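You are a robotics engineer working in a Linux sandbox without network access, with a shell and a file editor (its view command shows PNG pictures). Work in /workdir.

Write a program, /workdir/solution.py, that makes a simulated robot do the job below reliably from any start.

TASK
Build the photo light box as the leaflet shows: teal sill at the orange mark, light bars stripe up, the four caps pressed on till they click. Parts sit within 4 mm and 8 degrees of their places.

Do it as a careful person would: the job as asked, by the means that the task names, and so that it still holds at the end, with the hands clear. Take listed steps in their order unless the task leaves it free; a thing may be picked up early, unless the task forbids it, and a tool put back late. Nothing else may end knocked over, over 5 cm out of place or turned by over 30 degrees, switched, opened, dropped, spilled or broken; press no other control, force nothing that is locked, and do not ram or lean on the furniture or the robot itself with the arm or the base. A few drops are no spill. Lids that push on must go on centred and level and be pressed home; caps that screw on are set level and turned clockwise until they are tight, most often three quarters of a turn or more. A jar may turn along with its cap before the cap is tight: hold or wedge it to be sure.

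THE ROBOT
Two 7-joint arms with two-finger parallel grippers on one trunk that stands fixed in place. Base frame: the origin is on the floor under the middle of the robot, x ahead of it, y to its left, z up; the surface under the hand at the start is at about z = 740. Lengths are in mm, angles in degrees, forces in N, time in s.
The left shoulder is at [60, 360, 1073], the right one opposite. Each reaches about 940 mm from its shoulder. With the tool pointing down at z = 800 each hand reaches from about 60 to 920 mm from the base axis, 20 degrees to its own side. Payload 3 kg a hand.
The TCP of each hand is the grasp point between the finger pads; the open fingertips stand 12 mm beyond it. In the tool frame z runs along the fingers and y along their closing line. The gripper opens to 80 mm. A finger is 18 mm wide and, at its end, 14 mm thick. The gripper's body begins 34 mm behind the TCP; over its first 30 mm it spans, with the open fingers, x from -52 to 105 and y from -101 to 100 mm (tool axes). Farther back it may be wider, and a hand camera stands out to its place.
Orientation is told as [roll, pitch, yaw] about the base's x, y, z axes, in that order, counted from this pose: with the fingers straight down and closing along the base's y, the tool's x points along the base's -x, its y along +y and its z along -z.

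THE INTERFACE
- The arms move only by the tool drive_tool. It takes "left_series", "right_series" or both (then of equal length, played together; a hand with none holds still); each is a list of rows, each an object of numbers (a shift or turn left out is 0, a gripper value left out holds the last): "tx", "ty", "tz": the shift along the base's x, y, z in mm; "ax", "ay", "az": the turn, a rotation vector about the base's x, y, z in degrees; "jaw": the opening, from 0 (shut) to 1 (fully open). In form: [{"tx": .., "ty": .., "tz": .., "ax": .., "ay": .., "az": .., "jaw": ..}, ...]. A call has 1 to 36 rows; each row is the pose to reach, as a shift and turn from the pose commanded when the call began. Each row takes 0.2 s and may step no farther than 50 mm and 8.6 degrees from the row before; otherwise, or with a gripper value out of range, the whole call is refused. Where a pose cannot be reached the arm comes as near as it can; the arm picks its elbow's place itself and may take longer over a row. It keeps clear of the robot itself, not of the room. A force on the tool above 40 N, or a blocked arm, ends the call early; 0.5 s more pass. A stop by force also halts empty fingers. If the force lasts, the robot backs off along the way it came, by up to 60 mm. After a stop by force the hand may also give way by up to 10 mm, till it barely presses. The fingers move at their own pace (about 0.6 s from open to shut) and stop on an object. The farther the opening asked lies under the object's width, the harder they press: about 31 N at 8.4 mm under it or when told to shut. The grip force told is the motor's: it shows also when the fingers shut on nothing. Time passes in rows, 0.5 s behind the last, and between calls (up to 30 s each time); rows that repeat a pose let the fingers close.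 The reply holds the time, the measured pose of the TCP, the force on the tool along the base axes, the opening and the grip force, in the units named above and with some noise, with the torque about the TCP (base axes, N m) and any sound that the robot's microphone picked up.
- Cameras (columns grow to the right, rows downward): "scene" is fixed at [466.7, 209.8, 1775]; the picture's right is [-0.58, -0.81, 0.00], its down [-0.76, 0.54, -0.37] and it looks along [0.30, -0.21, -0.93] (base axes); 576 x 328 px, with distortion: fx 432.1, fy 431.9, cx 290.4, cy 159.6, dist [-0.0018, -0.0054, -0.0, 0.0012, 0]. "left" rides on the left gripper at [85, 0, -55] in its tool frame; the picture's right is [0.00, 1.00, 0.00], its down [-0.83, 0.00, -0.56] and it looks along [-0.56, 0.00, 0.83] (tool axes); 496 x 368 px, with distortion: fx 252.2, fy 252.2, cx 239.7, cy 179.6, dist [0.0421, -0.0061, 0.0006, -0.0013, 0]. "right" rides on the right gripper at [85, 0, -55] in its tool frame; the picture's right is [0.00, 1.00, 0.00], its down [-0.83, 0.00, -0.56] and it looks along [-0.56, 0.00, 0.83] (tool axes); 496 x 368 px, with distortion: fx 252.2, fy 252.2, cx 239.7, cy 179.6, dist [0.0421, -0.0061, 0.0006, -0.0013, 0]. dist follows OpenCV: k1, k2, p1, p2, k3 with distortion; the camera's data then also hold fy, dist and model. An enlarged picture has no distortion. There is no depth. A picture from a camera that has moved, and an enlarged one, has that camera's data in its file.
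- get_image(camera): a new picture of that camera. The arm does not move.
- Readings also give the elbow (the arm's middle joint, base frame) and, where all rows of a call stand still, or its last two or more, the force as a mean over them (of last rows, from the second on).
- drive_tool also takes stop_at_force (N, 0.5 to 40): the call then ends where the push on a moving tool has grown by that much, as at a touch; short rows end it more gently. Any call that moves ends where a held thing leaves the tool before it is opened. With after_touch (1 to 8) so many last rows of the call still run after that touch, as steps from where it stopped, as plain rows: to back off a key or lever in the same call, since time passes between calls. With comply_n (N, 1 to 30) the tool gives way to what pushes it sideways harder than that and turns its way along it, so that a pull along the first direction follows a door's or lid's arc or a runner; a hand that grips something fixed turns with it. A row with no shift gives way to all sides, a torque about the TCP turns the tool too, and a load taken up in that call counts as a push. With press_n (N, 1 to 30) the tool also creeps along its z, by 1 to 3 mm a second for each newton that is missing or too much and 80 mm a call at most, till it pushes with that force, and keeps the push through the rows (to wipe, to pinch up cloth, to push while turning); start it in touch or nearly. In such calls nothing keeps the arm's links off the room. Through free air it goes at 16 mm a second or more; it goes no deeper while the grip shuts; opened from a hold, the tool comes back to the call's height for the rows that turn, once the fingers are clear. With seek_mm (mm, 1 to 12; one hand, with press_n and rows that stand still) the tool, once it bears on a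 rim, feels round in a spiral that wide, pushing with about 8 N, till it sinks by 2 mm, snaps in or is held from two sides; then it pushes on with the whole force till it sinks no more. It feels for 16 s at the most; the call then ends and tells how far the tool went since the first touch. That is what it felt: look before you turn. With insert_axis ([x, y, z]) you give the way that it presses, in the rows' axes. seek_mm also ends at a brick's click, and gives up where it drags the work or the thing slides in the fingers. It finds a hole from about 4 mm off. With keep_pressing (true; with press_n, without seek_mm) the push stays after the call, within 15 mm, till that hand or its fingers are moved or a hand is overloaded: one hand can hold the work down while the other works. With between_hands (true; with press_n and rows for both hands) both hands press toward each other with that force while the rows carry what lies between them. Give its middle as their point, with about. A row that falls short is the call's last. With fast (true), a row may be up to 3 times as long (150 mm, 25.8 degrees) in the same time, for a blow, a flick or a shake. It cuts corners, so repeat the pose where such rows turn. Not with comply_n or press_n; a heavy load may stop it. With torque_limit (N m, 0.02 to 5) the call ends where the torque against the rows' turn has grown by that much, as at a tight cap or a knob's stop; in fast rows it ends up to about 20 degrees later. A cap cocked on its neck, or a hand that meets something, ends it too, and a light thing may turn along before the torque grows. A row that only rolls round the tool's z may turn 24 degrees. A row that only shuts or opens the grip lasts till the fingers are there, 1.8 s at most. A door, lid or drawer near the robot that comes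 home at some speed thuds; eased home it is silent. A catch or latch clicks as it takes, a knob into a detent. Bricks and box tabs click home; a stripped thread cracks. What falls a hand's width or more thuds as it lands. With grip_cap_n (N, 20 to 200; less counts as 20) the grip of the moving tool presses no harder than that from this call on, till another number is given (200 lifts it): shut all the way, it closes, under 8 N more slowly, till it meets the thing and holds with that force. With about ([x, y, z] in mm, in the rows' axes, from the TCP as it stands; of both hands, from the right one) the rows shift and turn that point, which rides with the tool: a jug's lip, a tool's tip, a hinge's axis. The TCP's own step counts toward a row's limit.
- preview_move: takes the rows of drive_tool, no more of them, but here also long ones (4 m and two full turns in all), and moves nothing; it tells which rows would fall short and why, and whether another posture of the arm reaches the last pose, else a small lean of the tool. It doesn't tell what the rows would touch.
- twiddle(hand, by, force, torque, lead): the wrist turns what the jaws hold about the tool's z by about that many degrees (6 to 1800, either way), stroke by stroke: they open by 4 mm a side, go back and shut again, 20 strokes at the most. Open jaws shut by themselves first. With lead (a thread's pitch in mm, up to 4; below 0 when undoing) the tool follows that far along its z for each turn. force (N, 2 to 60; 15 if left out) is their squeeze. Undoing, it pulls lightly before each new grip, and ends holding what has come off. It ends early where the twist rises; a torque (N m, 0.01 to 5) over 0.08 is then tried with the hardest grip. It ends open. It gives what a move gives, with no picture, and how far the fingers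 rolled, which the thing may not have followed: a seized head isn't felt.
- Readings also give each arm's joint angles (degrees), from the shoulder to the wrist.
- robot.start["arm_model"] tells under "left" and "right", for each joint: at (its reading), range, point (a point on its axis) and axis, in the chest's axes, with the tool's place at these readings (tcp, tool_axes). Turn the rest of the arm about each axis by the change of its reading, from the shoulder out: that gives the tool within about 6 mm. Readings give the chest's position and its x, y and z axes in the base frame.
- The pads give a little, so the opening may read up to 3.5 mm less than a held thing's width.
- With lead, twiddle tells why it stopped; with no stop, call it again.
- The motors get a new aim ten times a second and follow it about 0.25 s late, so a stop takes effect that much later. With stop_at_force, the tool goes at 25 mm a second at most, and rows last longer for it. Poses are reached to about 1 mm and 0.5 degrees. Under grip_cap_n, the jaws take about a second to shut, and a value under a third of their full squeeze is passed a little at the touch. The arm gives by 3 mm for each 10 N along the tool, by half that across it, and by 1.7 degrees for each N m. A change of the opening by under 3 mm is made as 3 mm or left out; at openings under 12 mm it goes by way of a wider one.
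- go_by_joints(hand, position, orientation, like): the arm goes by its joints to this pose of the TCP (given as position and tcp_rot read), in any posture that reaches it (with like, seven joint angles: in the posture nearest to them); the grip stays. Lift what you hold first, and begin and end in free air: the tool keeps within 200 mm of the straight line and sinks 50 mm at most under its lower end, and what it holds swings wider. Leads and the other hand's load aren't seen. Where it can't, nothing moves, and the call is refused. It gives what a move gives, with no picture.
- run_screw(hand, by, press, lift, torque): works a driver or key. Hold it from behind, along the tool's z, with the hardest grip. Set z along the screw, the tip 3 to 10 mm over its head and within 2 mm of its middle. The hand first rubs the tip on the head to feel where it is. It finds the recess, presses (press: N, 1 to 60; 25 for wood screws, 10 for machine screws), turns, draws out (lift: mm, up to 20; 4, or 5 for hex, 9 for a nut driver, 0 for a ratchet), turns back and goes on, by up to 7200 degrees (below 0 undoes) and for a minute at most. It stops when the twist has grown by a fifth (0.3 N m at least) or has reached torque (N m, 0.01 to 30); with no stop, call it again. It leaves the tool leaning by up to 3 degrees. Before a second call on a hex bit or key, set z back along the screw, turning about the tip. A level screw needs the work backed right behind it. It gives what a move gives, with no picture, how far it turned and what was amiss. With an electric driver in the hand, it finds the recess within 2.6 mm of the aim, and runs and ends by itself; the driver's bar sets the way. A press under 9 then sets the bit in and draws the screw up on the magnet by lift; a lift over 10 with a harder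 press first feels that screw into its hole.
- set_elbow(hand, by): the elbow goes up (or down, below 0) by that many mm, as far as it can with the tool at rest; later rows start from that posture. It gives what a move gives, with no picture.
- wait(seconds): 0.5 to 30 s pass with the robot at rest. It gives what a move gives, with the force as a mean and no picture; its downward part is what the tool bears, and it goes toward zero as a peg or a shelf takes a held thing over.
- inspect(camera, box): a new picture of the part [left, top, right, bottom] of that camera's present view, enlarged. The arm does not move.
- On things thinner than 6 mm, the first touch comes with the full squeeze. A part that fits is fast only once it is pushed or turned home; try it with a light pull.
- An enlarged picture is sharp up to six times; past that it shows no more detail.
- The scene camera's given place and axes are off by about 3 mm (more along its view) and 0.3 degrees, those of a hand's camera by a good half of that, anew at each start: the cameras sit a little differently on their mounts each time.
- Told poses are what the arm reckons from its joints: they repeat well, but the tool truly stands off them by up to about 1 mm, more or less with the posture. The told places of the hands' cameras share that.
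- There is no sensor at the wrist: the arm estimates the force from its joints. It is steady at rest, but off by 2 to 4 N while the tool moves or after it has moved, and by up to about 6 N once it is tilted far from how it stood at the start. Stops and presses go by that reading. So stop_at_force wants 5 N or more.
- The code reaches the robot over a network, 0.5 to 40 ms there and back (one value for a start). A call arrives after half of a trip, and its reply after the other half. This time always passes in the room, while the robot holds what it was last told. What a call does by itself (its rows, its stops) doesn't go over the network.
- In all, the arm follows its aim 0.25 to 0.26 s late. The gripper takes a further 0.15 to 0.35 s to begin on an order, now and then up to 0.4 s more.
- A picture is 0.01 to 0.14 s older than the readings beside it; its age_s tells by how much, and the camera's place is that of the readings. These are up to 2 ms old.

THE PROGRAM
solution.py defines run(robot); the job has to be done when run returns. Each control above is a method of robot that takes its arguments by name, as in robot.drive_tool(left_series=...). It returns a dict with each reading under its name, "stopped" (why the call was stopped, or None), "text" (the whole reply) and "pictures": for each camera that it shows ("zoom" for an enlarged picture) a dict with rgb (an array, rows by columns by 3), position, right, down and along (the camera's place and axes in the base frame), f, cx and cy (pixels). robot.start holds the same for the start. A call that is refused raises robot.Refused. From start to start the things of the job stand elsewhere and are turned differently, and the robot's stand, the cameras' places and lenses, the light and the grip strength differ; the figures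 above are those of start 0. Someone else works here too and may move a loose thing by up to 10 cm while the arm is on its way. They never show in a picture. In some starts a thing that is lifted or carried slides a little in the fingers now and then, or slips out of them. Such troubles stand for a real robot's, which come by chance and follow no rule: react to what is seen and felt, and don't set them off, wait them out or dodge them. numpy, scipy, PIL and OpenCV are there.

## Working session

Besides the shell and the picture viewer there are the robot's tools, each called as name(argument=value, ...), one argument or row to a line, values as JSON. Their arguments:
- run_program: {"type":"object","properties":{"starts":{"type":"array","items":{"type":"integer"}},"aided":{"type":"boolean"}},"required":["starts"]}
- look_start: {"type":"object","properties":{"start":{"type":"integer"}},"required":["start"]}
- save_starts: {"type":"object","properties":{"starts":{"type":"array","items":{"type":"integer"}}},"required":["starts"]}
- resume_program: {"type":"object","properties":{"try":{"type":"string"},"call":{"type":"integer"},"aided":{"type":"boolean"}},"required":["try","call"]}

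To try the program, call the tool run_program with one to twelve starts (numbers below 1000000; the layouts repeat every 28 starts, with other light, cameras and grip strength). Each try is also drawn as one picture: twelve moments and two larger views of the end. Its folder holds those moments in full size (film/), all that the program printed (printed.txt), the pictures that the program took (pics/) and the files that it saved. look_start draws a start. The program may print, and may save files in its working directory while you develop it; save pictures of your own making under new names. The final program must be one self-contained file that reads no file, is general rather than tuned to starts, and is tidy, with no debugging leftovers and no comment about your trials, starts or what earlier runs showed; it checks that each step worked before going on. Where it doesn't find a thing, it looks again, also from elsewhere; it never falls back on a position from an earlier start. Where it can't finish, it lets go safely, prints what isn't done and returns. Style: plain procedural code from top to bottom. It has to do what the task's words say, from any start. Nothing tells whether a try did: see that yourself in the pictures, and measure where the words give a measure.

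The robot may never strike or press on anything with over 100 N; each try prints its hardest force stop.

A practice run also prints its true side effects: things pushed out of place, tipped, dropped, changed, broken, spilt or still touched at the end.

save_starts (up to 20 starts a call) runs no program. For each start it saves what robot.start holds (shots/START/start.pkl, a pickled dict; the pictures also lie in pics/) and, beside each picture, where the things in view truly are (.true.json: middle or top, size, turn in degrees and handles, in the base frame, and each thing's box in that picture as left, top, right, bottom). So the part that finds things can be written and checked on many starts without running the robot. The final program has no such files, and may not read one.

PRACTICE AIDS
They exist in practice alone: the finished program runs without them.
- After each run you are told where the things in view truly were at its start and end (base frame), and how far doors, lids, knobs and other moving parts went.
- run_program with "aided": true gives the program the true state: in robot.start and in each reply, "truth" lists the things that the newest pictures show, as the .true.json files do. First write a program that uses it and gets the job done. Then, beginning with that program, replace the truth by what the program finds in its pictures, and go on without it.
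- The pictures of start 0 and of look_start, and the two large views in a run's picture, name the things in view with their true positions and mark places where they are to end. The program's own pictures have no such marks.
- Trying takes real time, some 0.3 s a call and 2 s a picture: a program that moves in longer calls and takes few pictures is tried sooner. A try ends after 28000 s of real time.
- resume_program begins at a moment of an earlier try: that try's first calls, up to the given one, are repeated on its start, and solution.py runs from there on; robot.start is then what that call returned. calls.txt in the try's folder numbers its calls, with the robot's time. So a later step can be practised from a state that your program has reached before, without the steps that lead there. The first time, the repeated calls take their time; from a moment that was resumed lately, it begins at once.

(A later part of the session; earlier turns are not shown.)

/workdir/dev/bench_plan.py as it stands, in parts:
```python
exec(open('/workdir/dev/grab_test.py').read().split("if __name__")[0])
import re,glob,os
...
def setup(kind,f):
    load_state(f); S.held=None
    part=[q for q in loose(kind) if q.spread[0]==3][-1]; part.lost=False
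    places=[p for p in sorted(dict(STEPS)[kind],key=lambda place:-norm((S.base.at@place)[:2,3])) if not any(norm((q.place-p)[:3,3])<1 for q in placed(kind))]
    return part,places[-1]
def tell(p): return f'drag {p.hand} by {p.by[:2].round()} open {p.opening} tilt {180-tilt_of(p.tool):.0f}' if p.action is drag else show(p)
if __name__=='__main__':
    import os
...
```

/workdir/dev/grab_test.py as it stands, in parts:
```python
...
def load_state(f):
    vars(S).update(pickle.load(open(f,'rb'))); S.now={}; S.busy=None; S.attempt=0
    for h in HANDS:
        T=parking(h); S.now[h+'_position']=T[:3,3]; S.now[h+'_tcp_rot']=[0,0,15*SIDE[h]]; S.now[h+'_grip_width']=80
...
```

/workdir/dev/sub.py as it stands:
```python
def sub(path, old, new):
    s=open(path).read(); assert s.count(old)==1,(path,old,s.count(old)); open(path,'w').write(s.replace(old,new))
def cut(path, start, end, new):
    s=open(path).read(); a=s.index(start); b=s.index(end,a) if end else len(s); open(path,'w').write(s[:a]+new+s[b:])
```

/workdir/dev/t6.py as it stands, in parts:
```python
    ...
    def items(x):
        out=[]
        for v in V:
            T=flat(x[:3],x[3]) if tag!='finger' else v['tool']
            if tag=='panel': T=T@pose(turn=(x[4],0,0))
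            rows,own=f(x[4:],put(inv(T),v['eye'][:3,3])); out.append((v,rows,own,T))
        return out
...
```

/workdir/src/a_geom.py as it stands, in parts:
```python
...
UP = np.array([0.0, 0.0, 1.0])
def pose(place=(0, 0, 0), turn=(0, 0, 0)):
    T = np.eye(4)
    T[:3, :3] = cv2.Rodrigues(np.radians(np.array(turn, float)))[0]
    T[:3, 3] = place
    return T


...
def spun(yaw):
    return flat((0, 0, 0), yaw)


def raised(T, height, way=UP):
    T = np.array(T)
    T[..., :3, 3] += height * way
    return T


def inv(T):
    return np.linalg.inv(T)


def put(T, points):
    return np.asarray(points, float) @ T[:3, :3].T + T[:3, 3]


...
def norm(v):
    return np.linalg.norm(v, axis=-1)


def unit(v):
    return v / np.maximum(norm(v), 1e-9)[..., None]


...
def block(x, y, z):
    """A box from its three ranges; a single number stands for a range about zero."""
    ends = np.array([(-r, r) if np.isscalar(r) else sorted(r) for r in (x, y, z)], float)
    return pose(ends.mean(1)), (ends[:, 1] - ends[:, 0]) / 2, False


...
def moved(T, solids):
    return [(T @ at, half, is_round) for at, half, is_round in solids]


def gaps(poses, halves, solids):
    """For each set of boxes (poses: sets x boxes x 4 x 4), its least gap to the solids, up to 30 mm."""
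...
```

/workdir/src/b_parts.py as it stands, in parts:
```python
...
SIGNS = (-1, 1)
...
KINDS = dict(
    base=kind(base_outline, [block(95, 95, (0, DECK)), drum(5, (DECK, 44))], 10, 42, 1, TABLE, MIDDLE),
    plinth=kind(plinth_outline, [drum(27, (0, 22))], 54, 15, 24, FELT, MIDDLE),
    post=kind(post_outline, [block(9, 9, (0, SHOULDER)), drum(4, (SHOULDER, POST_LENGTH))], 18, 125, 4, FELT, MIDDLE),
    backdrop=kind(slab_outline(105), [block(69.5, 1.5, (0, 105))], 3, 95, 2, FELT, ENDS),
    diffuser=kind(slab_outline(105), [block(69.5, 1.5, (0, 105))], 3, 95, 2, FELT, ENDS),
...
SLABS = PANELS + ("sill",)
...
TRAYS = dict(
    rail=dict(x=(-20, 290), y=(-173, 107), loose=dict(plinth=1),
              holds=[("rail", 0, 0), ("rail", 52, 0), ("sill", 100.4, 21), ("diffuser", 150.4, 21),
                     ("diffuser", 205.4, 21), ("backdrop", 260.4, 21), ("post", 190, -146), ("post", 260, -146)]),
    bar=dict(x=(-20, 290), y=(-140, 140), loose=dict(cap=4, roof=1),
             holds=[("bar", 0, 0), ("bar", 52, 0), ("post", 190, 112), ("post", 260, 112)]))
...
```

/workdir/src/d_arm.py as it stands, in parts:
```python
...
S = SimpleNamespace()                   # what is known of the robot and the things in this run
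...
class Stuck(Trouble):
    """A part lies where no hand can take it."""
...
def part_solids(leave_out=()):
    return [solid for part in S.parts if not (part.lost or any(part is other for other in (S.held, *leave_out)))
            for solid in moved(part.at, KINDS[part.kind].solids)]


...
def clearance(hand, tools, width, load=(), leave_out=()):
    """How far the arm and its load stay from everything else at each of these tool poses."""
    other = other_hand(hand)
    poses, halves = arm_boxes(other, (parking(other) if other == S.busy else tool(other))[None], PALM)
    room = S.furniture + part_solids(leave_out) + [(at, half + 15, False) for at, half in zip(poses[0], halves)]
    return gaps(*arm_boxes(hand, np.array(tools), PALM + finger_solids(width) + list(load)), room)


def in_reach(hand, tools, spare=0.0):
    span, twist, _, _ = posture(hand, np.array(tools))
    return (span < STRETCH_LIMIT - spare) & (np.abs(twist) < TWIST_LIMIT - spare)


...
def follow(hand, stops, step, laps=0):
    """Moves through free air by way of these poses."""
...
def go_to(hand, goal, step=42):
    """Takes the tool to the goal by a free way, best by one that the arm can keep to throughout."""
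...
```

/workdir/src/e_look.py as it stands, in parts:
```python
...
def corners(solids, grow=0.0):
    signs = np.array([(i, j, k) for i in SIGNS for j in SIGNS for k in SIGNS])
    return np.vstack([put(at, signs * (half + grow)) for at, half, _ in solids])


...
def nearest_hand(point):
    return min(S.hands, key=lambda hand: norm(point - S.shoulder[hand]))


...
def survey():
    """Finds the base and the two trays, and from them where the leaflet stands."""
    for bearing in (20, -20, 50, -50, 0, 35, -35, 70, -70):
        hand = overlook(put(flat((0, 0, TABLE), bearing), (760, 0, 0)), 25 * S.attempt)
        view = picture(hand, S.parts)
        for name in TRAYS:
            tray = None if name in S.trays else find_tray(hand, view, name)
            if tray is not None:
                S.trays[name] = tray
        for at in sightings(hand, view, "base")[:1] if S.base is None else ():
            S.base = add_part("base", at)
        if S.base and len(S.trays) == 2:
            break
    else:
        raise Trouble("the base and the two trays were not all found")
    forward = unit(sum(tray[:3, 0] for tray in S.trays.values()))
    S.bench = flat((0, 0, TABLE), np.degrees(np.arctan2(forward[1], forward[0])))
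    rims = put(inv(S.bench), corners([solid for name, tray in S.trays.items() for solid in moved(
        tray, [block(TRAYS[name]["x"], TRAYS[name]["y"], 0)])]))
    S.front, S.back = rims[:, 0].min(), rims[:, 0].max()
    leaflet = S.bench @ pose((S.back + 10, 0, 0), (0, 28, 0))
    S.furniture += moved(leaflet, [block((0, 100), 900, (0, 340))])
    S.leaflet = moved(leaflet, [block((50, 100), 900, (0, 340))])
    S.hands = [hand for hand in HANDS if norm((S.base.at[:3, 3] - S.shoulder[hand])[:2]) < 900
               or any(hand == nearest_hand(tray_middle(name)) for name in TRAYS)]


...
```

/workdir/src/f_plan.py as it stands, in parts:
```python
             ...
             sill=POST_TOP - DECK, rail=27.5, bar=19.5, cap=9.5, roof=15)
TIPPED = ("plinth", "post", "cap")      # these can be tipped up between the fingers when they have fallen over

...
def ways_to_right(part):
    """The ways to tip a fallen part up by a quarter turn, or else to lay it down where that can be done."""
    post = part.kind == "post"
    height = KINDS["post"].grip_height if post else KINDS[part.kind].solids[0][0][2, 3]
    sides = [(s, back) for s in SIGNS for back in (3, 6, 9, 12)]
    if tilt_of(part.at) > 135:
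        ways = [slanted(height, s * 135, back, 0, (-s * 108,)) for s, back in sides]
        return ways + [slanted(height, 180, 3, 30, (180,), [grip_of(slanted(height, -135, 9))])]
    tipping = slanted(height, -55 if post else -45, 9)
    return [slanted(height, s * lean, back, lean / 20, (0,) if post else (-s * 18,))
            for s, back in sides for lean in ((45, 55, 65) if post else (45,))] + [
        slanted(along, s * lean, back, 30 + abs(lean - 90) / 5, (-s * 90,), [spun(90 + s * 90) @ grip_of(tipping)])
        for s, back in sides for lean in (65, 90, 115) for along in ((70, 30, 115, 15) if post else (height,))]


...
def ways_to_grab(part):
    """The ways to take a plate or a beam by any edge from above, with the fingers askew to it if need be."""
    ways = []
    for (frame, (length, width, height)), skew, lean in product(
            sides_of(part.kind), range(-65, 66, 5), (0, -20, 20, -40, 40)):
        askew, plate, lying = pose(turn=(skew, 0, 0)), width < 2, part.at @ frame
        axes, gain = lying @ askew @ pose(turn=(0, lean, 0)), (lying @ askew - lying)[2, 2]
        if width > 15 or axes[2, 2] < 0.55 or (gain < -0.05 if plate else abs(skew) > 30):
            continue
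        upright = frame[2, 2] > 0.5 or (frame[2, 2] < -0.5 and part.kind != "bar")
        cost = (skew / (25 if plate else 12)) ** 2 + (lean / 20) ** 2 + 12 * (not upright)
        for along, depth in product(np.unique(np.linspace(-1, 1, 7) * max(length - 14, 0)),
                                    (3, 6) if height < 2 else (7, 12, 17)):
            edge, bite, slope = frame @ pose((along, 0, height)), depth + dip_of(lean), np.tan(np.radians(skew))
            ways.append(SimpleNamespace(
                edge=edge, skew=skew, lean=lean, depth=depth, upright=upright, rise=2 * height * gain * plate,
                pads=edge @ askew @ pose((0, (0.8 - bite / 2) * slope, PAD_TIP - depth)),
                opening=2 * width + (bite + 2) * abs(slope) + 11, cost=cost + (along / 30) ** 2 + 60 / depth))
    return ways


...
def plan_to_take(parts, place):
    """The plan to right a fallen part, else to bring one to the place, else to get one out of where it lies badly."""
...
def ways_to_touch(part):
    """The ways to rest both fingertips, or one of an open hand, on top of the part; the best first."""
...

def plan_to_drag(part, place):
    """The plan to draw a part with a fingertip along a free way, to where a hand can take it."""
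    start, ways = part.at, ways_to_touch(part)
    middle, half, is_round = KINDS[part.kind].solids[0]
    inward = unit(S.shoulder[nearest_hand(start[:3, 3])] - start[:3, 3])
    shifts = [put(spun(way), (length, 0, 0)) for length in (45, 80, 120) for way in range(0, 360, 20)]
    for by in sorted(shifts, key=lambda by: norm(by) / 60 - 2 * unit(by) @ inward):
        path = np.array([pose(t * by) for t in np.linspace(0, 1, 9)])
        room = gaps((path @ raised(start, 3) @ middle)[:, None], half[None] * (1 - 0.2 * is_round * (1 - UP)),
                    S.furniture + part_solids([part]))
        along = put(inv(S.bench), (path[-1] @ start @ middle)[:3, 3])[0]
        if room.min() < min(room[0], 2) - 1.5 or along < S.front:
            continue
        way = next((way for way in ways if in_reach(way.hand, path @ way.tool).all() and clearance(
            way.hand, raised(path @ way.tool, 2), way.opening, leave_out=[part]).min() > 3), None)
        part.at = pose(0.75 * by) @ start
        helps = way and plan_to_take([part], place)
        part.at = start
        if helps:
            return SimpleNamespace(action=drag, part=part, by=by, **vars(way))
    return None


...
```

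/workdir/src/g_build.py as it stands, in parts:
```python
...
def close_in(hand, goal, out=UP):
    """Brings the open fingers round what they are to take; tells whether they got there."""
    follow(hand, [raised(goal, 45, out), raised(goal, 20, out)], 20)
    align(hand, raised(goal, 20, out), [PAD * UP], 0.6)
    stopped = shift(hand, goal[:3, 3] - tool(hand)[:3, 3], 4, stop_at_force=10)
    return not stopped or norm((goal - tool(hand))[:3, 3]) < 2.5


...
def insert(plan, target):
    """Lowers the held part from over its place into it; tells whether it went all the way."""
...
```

View /tmp/a.png

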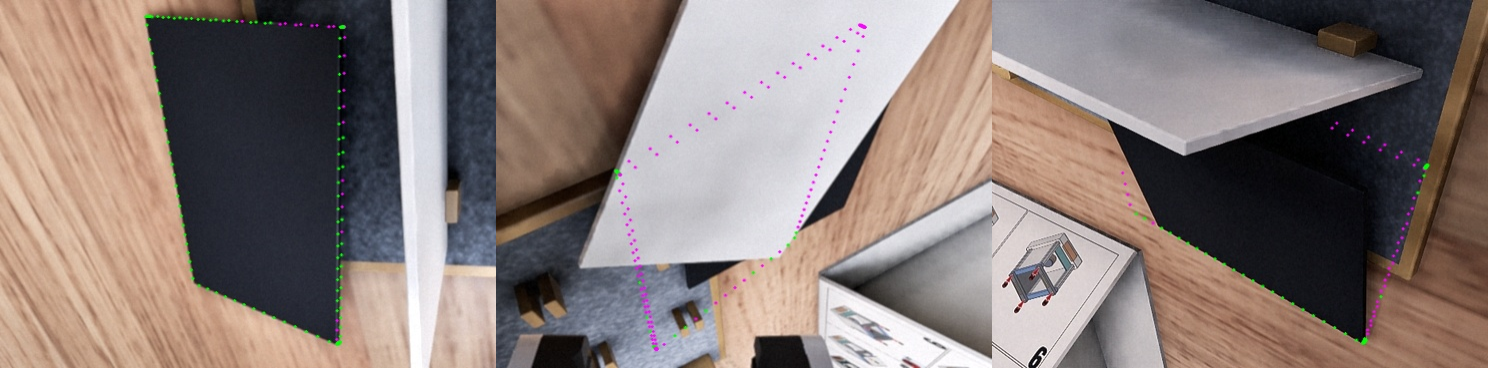

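```bash
cd /workdir && python3 - <<'E'
import sys; sys.path.insert(0,'dev')
from sub import *
sub('src/g_build.py','''    follow(hand, [raised(goal, 45, out), raised(goal, 20, out)], 20)
''','''    go_to(hand, raised(goal, 45, out), 20)
    follow(hand, [raised(goal, 20, out)], 20)
''')
sub('src/e_look.py','''    leaflet = S.bench @ pose((S.back + 10, 0, 0), (0, 28, 0))
''','''    for edge, s in zip((rims[:, 1].min(), rims[:, 1].max()), SIGNS):       # what stands beside the trays is unknown
        S.furniture += moved(S.bench, [block((S.front, S.back), (edge + 170 * s, edge + 400 * s), (0, 290))])
    leaflet = S.bench @ pose((S.back + 10, 0, 0), (0, 28, 0))
''')
sub('src/f_plan.py','''                opening=2 * width + (bite + 2) * abs(slope) + 11, cost=cost + (along / 30) ** 2 + 60 / depth))
''','''                opening=2 * width + (bite + 2) * abs(slope) + 11,
                cost=cost + (along / 30) ** 2 + 60 / depth + DOUBTFUL * (depth < 12 and abs(skew) > 50)))
''')
sub('src/f_plan.py','''TIPPED = (''','''DOUBTFUL = 200                          # the cost of a grip that is tried only where nothing else helps
TIPPED = (''')
cut('src/f_plan.py','def plan_to_drag(part, place):','',"""def settled(part, at):
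    \"\"\"How a part that is let go at that pose comes to lie on what is under it.\"\"\"
    middle, half, _ = KINDS[part.kind].solids[0]
    place, solids = (at @ middle)[:3, 3], S.furniture[:-1] + part_solids([part])
    poses = np.array([pose(place, (*tilt, 0)) for tilt in product(range(-21, 22, 3), repeat=2)])
    poses = poses @ pose(-place) @ at @ middle
    for step in 16 * 0.5 ** np.arange(7):
        poses = raised(poses, np.where(gaps(poses[:, None], half[None], solids) > 0, -step, step)[:, None])
    return poses[poses[:, 2, 3].argmin()] @ inv(middle)


def sure(plan):
    return plan is not None and plan.cost < DOUBTFUL


def plan_to_drag(part, place):
    \"\"\"The plan to draw a part with a fingertip along a free way, to where a hand can take it.\"\"\"
    start, ways = part.at, ways_to_touch(part)
    middle, half, is_round = KINDS[part.kind].solids[0]
    inward, lengthwise = unit(S.shoulder[nearest_hand(start[:3, 3])] - start[:3, 3]), start[:3, half.argmax()]
    lengthwise = unit(lengthwise * (1, 1, 0) + (1e-3, 0, 0))
    shifts = [put(spun(way), length * lengthwise) for length in (45, 80, 120) for way in np.arange(0, 360, 22.5)]
    for by in sorted(shifts, key=lambda by: norm(by) / 60 - 2 * unit(by) @ inward):
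        path = np.array([pose(t * by) for t in np.linspace(0, 1, 9)])
        room = gaps((path @ raised(start, 3) @ middle)[:, None], half[None] * (1 - 0.2 * is_round * (1 - UP)),
                    S.furniture[:-1] + part_solids([part]))
        along = put(inv(S.bench), (path[-1] @ start @ middle)[:3, 3])[0]
        if room.min() < min(room[0], 2) - 1.5 or not S.front < along < S.back + 60:
            continue
        way = next((way for way in ways if in_reach(way.hand, path @ way.tool).all() and clearance(
            way.hand, raised(path @ way.tool, 2), way.opening, leave_out=[part]).min() > 3), None)
        part.at = settled(part, pose(0.85 * by) @ start) if part.kind in SLABS else pose(0.75 * by) @ start
        helps = way and sure(plan_to_take([part], place))
        part.at = start
        if helps:
            return SimpleNamespace(action=drag, part=part, by=by, **vars(way))
    return None


def choose(parts, place):
    plan = plan_to_take(parts, place)
    for part in parts:
        plan = plan if sure(plan) else plan_to_drag(part, place) or plan
    if not plan:
        raise Stuck(f"no hand can get at the {parts[0].kind}")
    return plan


""")
sub('src/f_plan.py','''        for s, back in sides for lean in (65, 90, 115) for along in ((70, 30, 115, 15) if post else (height,))]''','''        for s, back in sides for lean in range(50, 131, 10) for along in (range(10, 126, 15) if post else (height,))]''')
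E
cat >> dev/bench_plan.py <<'E'
E
python3 - <<'E'
import sys; sys.path.insert(0,'/workdir/dev')
from sub import *
sub('/workdir/dev/bench_plan.py','''    load_state(f); S.held=None
''','''    load_state(f); S.held=None
    if not any(abs(s[1][2]-145)<0.01 for s in S.furniture):
        rims = put(inv(S.bench), corners([solid for name, tray in S.trays.items() for solid in moved(tray, [block(TRAYS[name]["x"], TRAYS[name]["y"], 0)])]))
        for edge, s in zip((rims[:, 1].min(), rims[:, 1].max()), SIGNS):
            S.furniture[1:1] = moved(S.bench, [block((S.front, S.back), (edge + 170 * s, edge + 400 * s), (0, 290))])
''')
E
grep -n "furniture\[" src/*.py; dev/build.sh; export OMP_NUM_THREADS=1; mv /tmp/p1.txt /tmp/q1.txt; mv /tmp/p2.txt /tmp/q2.txt; (python3 dev/bench_plan.py post,plinth,cap,roof,sill,rail,bar > /tmp/p1.txt 2>&1 &  python3 dev/bench_plan.py backdrop,diffuser > /tmp/p2.txt 2>&1; wait); cat /tmp/q1.txt /tmp/q2.txt | sed 's/ [0-9]*s$//' | sort > /tmp/qq; cat /tmp/p1.txt /tmp/p2.txt | sort -k2,2 -s | while read l; do grep -qF "$(echo "$l" | sed 's/ [0-9]*s$//')" /tmp/qq && ! echo "$l" | grep -q STUCK || echo "$l"; done | cut -c1-170
```

```text
src/e_lost.py:79:    room, found, many = S.furniture[:-1] + part_solids([part]), [], 12000
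src/e_lost.py:162:    others = S.furniture[:1] + part_solids([other for other in S.parts if other.kind != part.kind])
src/f_plan.py:271:    place, solids = (at @ middle)[:3, 3], S.furniture[:-1] + part_solids([part])
src/f_plan.py:293:                    S.furniture[:-1] + part_solids([part]))
built
028_start57/state_249.pkl backdrop tilt 74 [890. 245. 756.] drag left by [-38. -70.] open 80 tilt 18 10s
036_start125/state_243.pkl backdrop tilt 41 [824. 304. 798.] fetch 0 left cost 2 lean -10  tooltilt 46 1s
042_start206/state_310.pkl backdrop tilt 85 [934. 352. 745.] STUCK 4s
048_start206/state_303.pkl backdrop tilt 72 [901. 354. 756.] drag left by [ -5. -45.] open 80 tilt 18 7s
052_start210/state_263.pkl backdrop tilt 90 [872. 310. 764.] drag left by [-22. -39.] open 80 tilt 18 6s
052_start211/state_267.pkl backdrop tilt 90 [871. 241. 764.] drag left by [ 4. 45.] open 0 tilt 18 6s
052_start214/state_300.pkl backdrop tilt 75 [948. 352. 755.] STUCK 3s
036_start125/state_522.pkl bar tilt 178 [ 609. -384.  757.] drag right by [-45.  -2.] open 0 tilt 18 6s
028_start56/state_291.pkl diffuser tilt 78 [705. 297. 775.] salvage 0 left cost 23 lean 0 skew 60 depth 17 rise 118 upright False open 47 tooltilt 32 3s
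028_start56/state_390.pkl diffuser tilt 91 [731. 221. 757.] drag left by [-44.   7.] open 80 tilt 0 9s
028_start57/state_373.pkl diffuser tilt 90 [745. 269. 765.] drag left by [ 5. 45.] open 0 tilt 0 9s
028_start59/state_327.pkl diffuser tilt 76 [681.  60. 765.] STUCK 7s
028_start59/state_371.pkl diffuser tilt 90 [771. 231. 765.] drag left by [-3. 80.] open 0 tilt 0 12s
037_start140/state_527.pkl diffuser tilt 90 [845. 290. 764.] drag left by [-31.  32.] open 0 tilt 18 17s
042_start206/state_466.pkl diffuser tilt 90 [762. 371. 764.] drag left by [ -5. -45.] open 0 tilt 0 10s
052_start214/state_384.pkl diffuser tilt 78 [735. 332. 777.] salvage 0 left cost 23 lean 0 skew 60 depth 17 rise 118 upright False open 47 tooltilt 33 3s
052_start214/state_475.pkl diffuser tilt 85 [793. 332. 753.] drag left by [ -0. -45.] open 0 tilt 0 12s
021_start0/state_817.pkl post tilt 90 [781.  10. 749.] fetch -40 left cost 95 lean 80  tooltilt 170 2s
021_start2/state_205.pkl post tilt 90 [ 826. -148.  749.] fetch 20 right cost 49 lean -90  tooltilt 88 3s
021_start3/state_380.pkl post tilt 90 [ 772. -155.  749.] fetch 0 right cost 39 lean 90  tooltilt 180 1s
021_start8/state_315.pkl post tilt 90 [825.  32. 749.] STUCK 2s
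029_start68/state_346.pkl post tilt 90 [839. 100. 749.] fetch 40 left cost 71 lean 80  tooltilt 170 1s
052_start215/state_231.pkl post tilt 90 [804.  14. 749.] STUCK 8s
037_start143/state_660.pkl rail tilt 15 [666.  47. 750.] STUCK 17s
028_start56/state_716.pkl sill tilt 106 [714. 290. 762.] salvage 0 left cost 30 lean 0 skew 60 depth 12 rise 20 upright True open 38 tooltilt 14 4s
028_start61/state_518.pkl sill tilt 91 [407. 555. 750.] drag left by [ 27. -36.] open 0 tilt 0 8s
```

```bash
cd /workdir && ls && ls dev src && wc -l src/*.py && cat dev/build.sh
```

```text
dev
m.png
m0.png
m1.png
m2.png
o1.txt
o2.txt
pics
runs
shots
solution.py
src
start0
dev:
bench_plan.py
bias.py
build.sh
bundle.py
callpics.py
corner.py
corr.pkl
drag_test.py
drops.py
dropview.py
errs.py
fm.py
force.py
grab_stats.py
grab_test.py
grabs.sh
hooks.py
ih.py
ih2.py
inhand.py
lost_test.py
lostview.py
lt2.py
lt3.py
map.py
mini.py
missview.py
mont.py
moved_test.py
normtest.py
param.txt
pics.py
plan_test.py
recal.py
recall.py
resume.txt
rim.py
roof_test.py
shape.py
shift_test.py
slides.py
src_bak1
src_bak2
src_bak3
src_bak4
src_bak5
src_bak6
sub.py
sum.sh
sups.py
t1.py
t2.py
t3.py
t4.py
t5.py
t6.py
t7.py
t8.py
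top_test.py
topview.py
vis0.py
wrist_err.py
x1.py
x10.py
x11.py
x12.py
x13.py
x14.py
x2.py
x3.py
x4.py
x5.py
x6.py
x7.py
x8.py
x9.py
y1.py

src:
a_doc.py
a_geom.py
b_parts.py
c_fit.py
d_arm.py
e_look.py
e_lost.py
f_plan.py
g_build.py
h_run.py
    10 src/a_doc.py
   120 src/a_geom.py
   170 src/b_parts.py
   141 src/c_fit.py
   299 src/d_arm.py
   334 src/e_look.py
   210 src/e_lost.py
   315 src/f_plan.py
   509 src/g_build.py
   127 src/h_run.py
  2235 total
#!/bin/bash
cd /workdir; cat src/*.py > solution.py
for f in "$@"; do cat $f >> solution.py; done
python3 -c "import runpy;assert 'run' in runpy.run_path('solution.py');print('built')"
python3 -m pyflakes solution.py 2>/dev/null | grep -v "redefinition\|imported but" | head
```

```bash
cd /workdir && cat src/a_doc.py src/a_geom.py src/b_parts.py
```

```text
"""Builds the photo light box in the order of its leaflet.

The hands' cameras first find the base, its orange mark and the two trays. Then, part by part: a hand and a grip
are chosen, the part is measured from close by and taken, measured again between the fingers, lowered into its
place under a force limit and checked by sight. Caps are pressed till they click. A part that has been moved or
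has slipped out is looked for, stood up again if need be, and put in afresh.

Lengths are in mm, angles in degrees, forces in N.
"""

from itertools import product
from types import SimpleNamespace

import cv2
import numpy as np
from scipy.optimize import least_squares
from scipy.spatial.transform import Rotation

# ---------------------------------------------------------------- poses and solids
# A pose is a 4 x 4 matrix. A solid is (pose of its middle, half sizes, whether it is round).

UP = np.array([0.0, 0.0, 1.0])


def pose(place=(0, 0, 0), turn=(0, 0, 0)):
    T = np.eye(4)
    T[:3, :3] = cv2.Rodrigues(np.radians(np.array(turn, float)))[0]
    T[:3, 3] = place
    return T


def flat(place, yaw=0.0):
    return pose(place, (0, 0, yaw))


def spun(yaw):
    return flat((0, 0, 0), yaw)


def raised(T, height, way=UP):
    T = np.array(T)
    T[..., :3, 3] += height * way
    return T


def inv(T):
    return np.linalg.inv(T)


def put(T, points):
    return np.asarray(points, float) @ T[:3, :3].T + T[:3, 3]


def turn_of(T):
    return Rotation.from_matrix(T[:3, :3]).as_rotvec(degrees=True)


def yaw_of(T):
    return np.degrees(np.arctan2(T[1, 0], T[0, 0]))


def tilt_of(T):
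    return np.degrees(np.arccos(np.clip(T[2, 2], -1, 1)))


def norm(v):
    return np.linalg.norm(v, axis=-1)


def unit(v):
    return v / np.maximum(norm(v), 1e-9)[..., None]


def dot(a, b):
    return (a * b).sum(-1, keepdims=True)


def wrap(angle):
    return (angle + 180) % 360 - 180


def block(x, y, z):
    """A box from its three ranges; a single number stands for a range about zero."""
    ends = np.array([(-r, r) if np.isscalar(r) else sorted(r) for r in (x, y, z)], float)
    return pose(ends.mean(1)), (ends[:, 1] - ends[:, 0]) / 2, False


def drum(radius, z):
    return block(radius, radius, z)[:2] + (True,)


def moved(T, solids):
    return [(T @ at, half, is_round) for at, half, is_round in solids]


def gaps(poses, halves, solids):
    """For each set of boxes (poses: sets x boxes x 4 x 4), its least gap to the solids, up to 30 mm."""
    least = np.full(len(poses), 30.0)
    if not solids:
        return least
    others, sizes = np.array([s[0] for s in solids]), np.array([s[1] for s in solids])
    extent = np.einsum("pbij,bj->pbi", np.abs(poses[..., :3, :3]), halves)[:, :, None]
    extent = extent + np.einsum("sij,sj->si", np.abs(others[:, :3, :3]), sizes)
    apart = poses[:, :, None, :3, 3] - others[:, :3, 3]
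    p, b, s = np.nonzero((np.abs(apart) - extent).max(-1) < 30)
    mine, theirs = poses[p, b, :3, :3].transpose(0, 2, 1), others[s, :3, :3].transpose(0, 2, 1)
    axes = np.concatenate([mine, theirs, np.cross(mine[:, :, None], theirs[:, None]).reshape(-1, 9, 3)], 1)
    axes = axes / np.maximum(norm(axes), 1e-3)[..., None]
    gap = np.abs(axes @ apart[p, b, s][..., None]) - np.abs(axes @ mine.transpose(0, 2, 1)) @ halves[b][..., None]
    gap -= np.abs(axes @ theirs.transpose(0, 2, 1)) @ sizes[s][..., None]
    np.minimum.at(least, p, gap[..., 0].max(1, initial=-99))
    return least


def hidden(eye, points, solids, grow):
    """Which of the points lie behind one of the solids, grown by that much."""
    out = np.zeros(len(points), bool)
    for at, half, is_round in solids:
        start = (eye - at[:3, 3]) @ at[:3, :3]
        way = (points - eye) @ at[:3, :3] + 1e-9
        ends = np.stack([(-half - grow - start) / way, (half + grow - start) / way])
        enter, leave = ends.min(0).max(1), ends.max(0).min(1)
        if is_round:
            a, b = (way[:, :2] ** 2).sum(1), way[:, :2] @ start[:2]
            root = np.sqrt(np.maximum(b * b - a * (start[:2] @ start[:2] - (half[0] + grow) ** 2), 0))
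            enter, leave = np.maximum(enter, (-b - root) / a), np.minimum(leave, (-b + root) / a)
        out |= np.maximum(enter, 0) < np.minimum(leave, 1)
    return out


# ---------------------------------------------------------------- the kit
# Each part has its origin in the middle of its underside, z up and x along its length. An outline gives,
# for an eye in that frame, rows of (edge point, edge direction) and the solids that may hide them.

TABLE = 740.0
FELT = TABLE + 8
DECK = 32.0             # the top of the base
PITCH = 75.0            # from the middle of the base to a socket, along each side
SHOULDER = 131.7        # the length of a post without its pin
POST_LENGTH = 159.0
SOCKET_DEPTH = 26.0
POST_TOP = DECK - SOCKET_DEPTH + SHOULDER
SIGNS = (-1, 1)


def line(a, b, count):
    a, b = np.array(a, float), np.array(b, float)
    return np.c_[a + (b - a) * (np.arange(count)[:, None] + 0.5) / count, np.tile(unit(b - a), (count, 1))]


def rectangle(x, y, z, counts, trim, middle=(0, 0)):
    rows = np.vstack([line((trim - x, s * y, z), (x - trim, s * y, z), counts[0]) for s in SIGNS]
                     + [line((s * x, trim - y, z), (s * x, y - trim, z), counts[1]) for s in SIGNS])
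    return rows + np.r_[middle, 0, 0, 0, 0]


def ring(radius, z, count, x=0.0):
    t = np.arange(count) * 2 * np.pi / count
    return np.c_[x + radius * np.cos(t), radius * np.sin(t), np.full(count, z), -np.sin(t), np.cos(t), 0 * t]


def flanks(radius, z, count, eye):
    """The two lines along which the eye sees an upright cylinder end."""
    angles = np.arctan2(eye[1], eye[0]) + np.arccos(radius / max(norm(eye[:2]), radius)) * np.array(SIGNS)
    return np.vstack([line((x, y, z[0]), (x, y, z[1]), count)
                      for x, y in zip(radius * np.cos(angles), radius * np.sin(angles))])


def all_round(rows):
    return np.vstack([np.c_[put(T, rows[:, :3]), put(T, rows[:, 3:])]
                      for T in (spun(yaw) for yaw in (0, 90, 180, 270))])


def fixed(rows, solids=()):
    return lambda eye: (np.vstack(rows), solids)


def facing(rim, eye):
    """Which points of a rectangle about the origin lie over a side that the eye sees."""
    return dot(rim[:, :2] * (1 - np.abs(rim[:, 3:5])), eye[:2] - rim[:, :2])[:, 0] > 0


SOCKET_EDGES = rectangle(9.5, 9.5, DECK, (8, 8), 1.2, (PITCH, PITCH))
BASE_EDGES = [all_round(SOCKET_EDGES), line((-87.1, -48, DECK), (-87.1, 48, DECK), 20),
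              *(line((-93.5, s * 49.75, DECK), (-88, s * 49.75, DECK), 3) for s in SIGNS)]
POST_EDGES = all_round(np.vstack(
    [line((9, 9, 3), (9, 9, SHOULDER - 2), 30), line((4.5, -1.8, SHOULDER), (4.5, 1.8, SHOULDER), 3)]
    + [rows for s in SIGNS for rows in (line((9, s * 2.3, 3), (9, s * 2.3, SHOULDER - 2), 16),
                                        line((9, s * 2.8, SHOULDER), (9, s * 8.5, SHOULDER), 5),
                                        line((5, s * 2.3, SHOULDER), (8.5, s * 2.3, SHOULDER), 3),
                                        line((9, s * 2.8, 0), (9, s * 8.5, 0), 6))]))
POST_BODY = [block((i * 2.3, i * 9), (j * 2.3, j * 9), (0, SHOULDER)) for i in SIGNS for j in SIGNS] + [
    block(4.5, 4.5, (0, SHOULDER)), drum(4, (SHOULDER, POST_LENGTH - 2.3))]


def base_outline(eye):
    rim = rectangle(95, 95, DECK, (36, 36), 9)
    return np.vstack(BASE_EDGES + [rim[~facing(rim, eye)]]), ()


def pin_outline(eye):
    return np.vstack([ring(1.75, POST_LENGTH, 8), ring(4, POST_LENGTH - 2.3, 20),
                      flanks(4, (SHOULDER + 2, POST_LENGTH - 3), 9, eye)]), POST_BODY


def post_outline(eye):
    return np.vstack([POST_EDGES, pin_outline(eye)[0]]), POST_BODY


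def round_outline(radius, top_radius, foot, rim, top, hole=4.5):
    return lambda eye: (np.vstack([ring(top_radius, top, 36), ring(radius, rim, 36), ring(radius, foot, 36),
                                   ring(hole, foot, 24), flanks(radius, (foot + 1, rim - 1), 6, eye)]),
                        [drum(radius, (foot, rim))])


def slab_outline(height):
    return fixed([rectangle(69.45, 1.5, z, (24, 30), 0.4) for z in (0, height)]
                 + [line((i * 69.45, j * 1.5, 1), (i * 69.45, j * 1.5, height - 1), 14) for i in SIGNS for j in SIGNS],
                 [block(69.45, 1.5, (0, height))])


def beam_outline(height, above=(), below=()):
    """The edges of the face that the eye sees, with the marks on it; from the side, also the other face's near edge."""
    def outline(eye):
        z, marks = (height, above) if eye[2] > height / 2 else (0, below)
        rows = [rectangle(87, 11, z, (36, 8), 4), ring(4.7, z, 20, PITCH), ring(4.7, z, 20, -PITCH), *marks]
        if abs(eye[1]) > 1.5 * abs(eye[2]):
            rows.append(line((-83, 11 * np.sign(eye[1]), height - z), (83, 11 * np.sign(eye[1]), height - z), 36))
        return np.vstack(rows), ()
    return outline


def plinth_outline(eye):
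    rows = [ring(24, 22, 48), ring(26, 22, 48), ring(27, 0, 48), flanks(27, (1, 20), 6, eye)]
    return np.vstack(rows), [drum(26.8, (0, 21))]


def roof_outline(eye):
    rows, knob = round_outline(11, 9.1, 14, 23.7, 26)(eye)
    rim = rectangle(84, 62, 8, (30, 24), 2)
    rim[facing(rim, eye), 2] = 5
    return np.vstack([rim, rows[36:]]), knob


def kind(outline, solids, width, grip_height, turns, rest, tips):
    """width and grip_height: where the pads take it; turns: how many turns about z look alike;
    rest: its height on the tray; tips: its points that have to meet something."""
    return SimpleNamespace(outline=outline, solids=solids, width=width, grip_height=grip_height, turns=turns,
                           rest=rest, tips=np.array(tips, float))


MIDDLE, ENDS, HOLES = [(0, 0, 0)], [(-69.5, 0, 0), (69.5, 0, 0)], [(-PITCH, 0, 0), (PITCH, 0, 0)]
KINDS = dict(
    base=kind(base_outline, [block(95, 95, (0, DECK)), drum(5, (DECK, 44))], 10, 42, 1, TABLE, MIDDLE),
    plinth=kind(plinth_outline, [drum(27, (0, 22))], 54, 15, 24, FELT, MIDDLE),
    post=kind(post_outline, [block(9, 9, (0, SHOULDER)), drum(4, (SHOULDER, POST_LENGTH))], 18, 125, 4, FELT, MIDDLE),
    backdrop=kind(slab_outline(105), [block(69.5, 1.5, (0, 105))], 3, 95, 2, FELT, ENDS),
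    diffuser=kind(slab_outline(105), [block(69.5, 1.5, (0, 105))], 3, 95, 2, FELT, ENDS),
    sill=kind(slab_outline(28), [block(69.5, 1.5, (0, 28))], 3, 19, 2, FELT, ENDS),
    rail=kind(beam_outline(8), [block(87, 11, (0, 8))], 22, 4, 2, FELT + 8, HOLES),
    bar=kind(beam_outline(10, [rectangle(40.1, 3, 10, (16, 4), 0.7)], [rectangle(58, 6, 0, (20, 4), 0.7)]),
             [block(87, 11, (0, 10))], 22, 5, 2, FELT + 8, HOLES),
    cap=kind(round_outline(9, 7, 0.2, 12, 14), [drum(9, (0, 14))], 18, 10, 24, FELT, MIDDLE),
    roof=kind(roof_outline, [block(84, 62, (5, 8)), drum(11, (8, 26))], 22, 20, 2, FELT,
              [(-84, 0, 0), (84, 0, 0)]))
PANELS = ("backdrop", "diffuser")
SLABS = PANELS + ("sill",)
BEAMS = ("rail", "bar")

# The two trays, each named for the parts in its first two rests. x runs from the first rest to the back.
TRAYS = dict(
    rail=dict(x=(-20, 290), y=(-173, 107), loose=dict(plinth=1),
              holds=[("rail", 0, 0), ("rail", 52, 0), ("sill", 100.4, 21), ("diffuser", 150.4, 21),
                     ("diffuser", 205.4, 21), ("backdrop", 260.4, 21), ("post", 190, -146), ("post", 260, -146)]),
    bar=dict(x=(-20, 290), y=(-140, 140), loose=dict(cap=4, roof=1),
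             holds=[("bar", 0, 0), ("bar", 52, 0), ("post", 190, 112), ("post", 260, 112)]))


def holder_solids(name):
    if name == "post":
        return [block(15, 15, (0, 17))]
    if name in SLABS:
        return [block((s * 38, s * 53), 8, (0, 11)) for s in SIGNS]
    return [block((s * 38, s * 54), 10, (0, 8)) for s in SIGNS]


# The leaflet's steps: each kind of part and its places. The base's x runs from the orange mark to the back.
CORNERS = [(i * PITCH, j * PITCH) for i in SIGNS for j in SIGNS]
STEPS = [("plinth", [flat((0, 0, DECK))]),
         ("post", [flat((x, y, DECK - SOCKET_DEPTH)) for x, y in CORNERS]),
         ("backdrop", [flat((PITCH, 0, DECK), 90)]),
         ("diffuser", [flat((0, s * PITCH, DECK)) for s in SIGNS]),
         ("sill", [flat((-PITCH, 0, DECK), 90)]),
         ("rail", [flat((0, s * PITCH, POST_TOP)) for s in SIGNS]),
         ("bar", [flat((s * PITCH, 0, POST_TOP + 8), 90) for s in SIGNS]),
         ("cap", [flat((x, y, POST_TOP + 18)) for x, y in CORNERS]),
         ("roof", [flat((0, 0, POST_TOP + 3), 90)])]
LATEST = dict(plinth="backdrop", backdrop="rail", diffuser="rail")     # the step before which such a part has to be in
```

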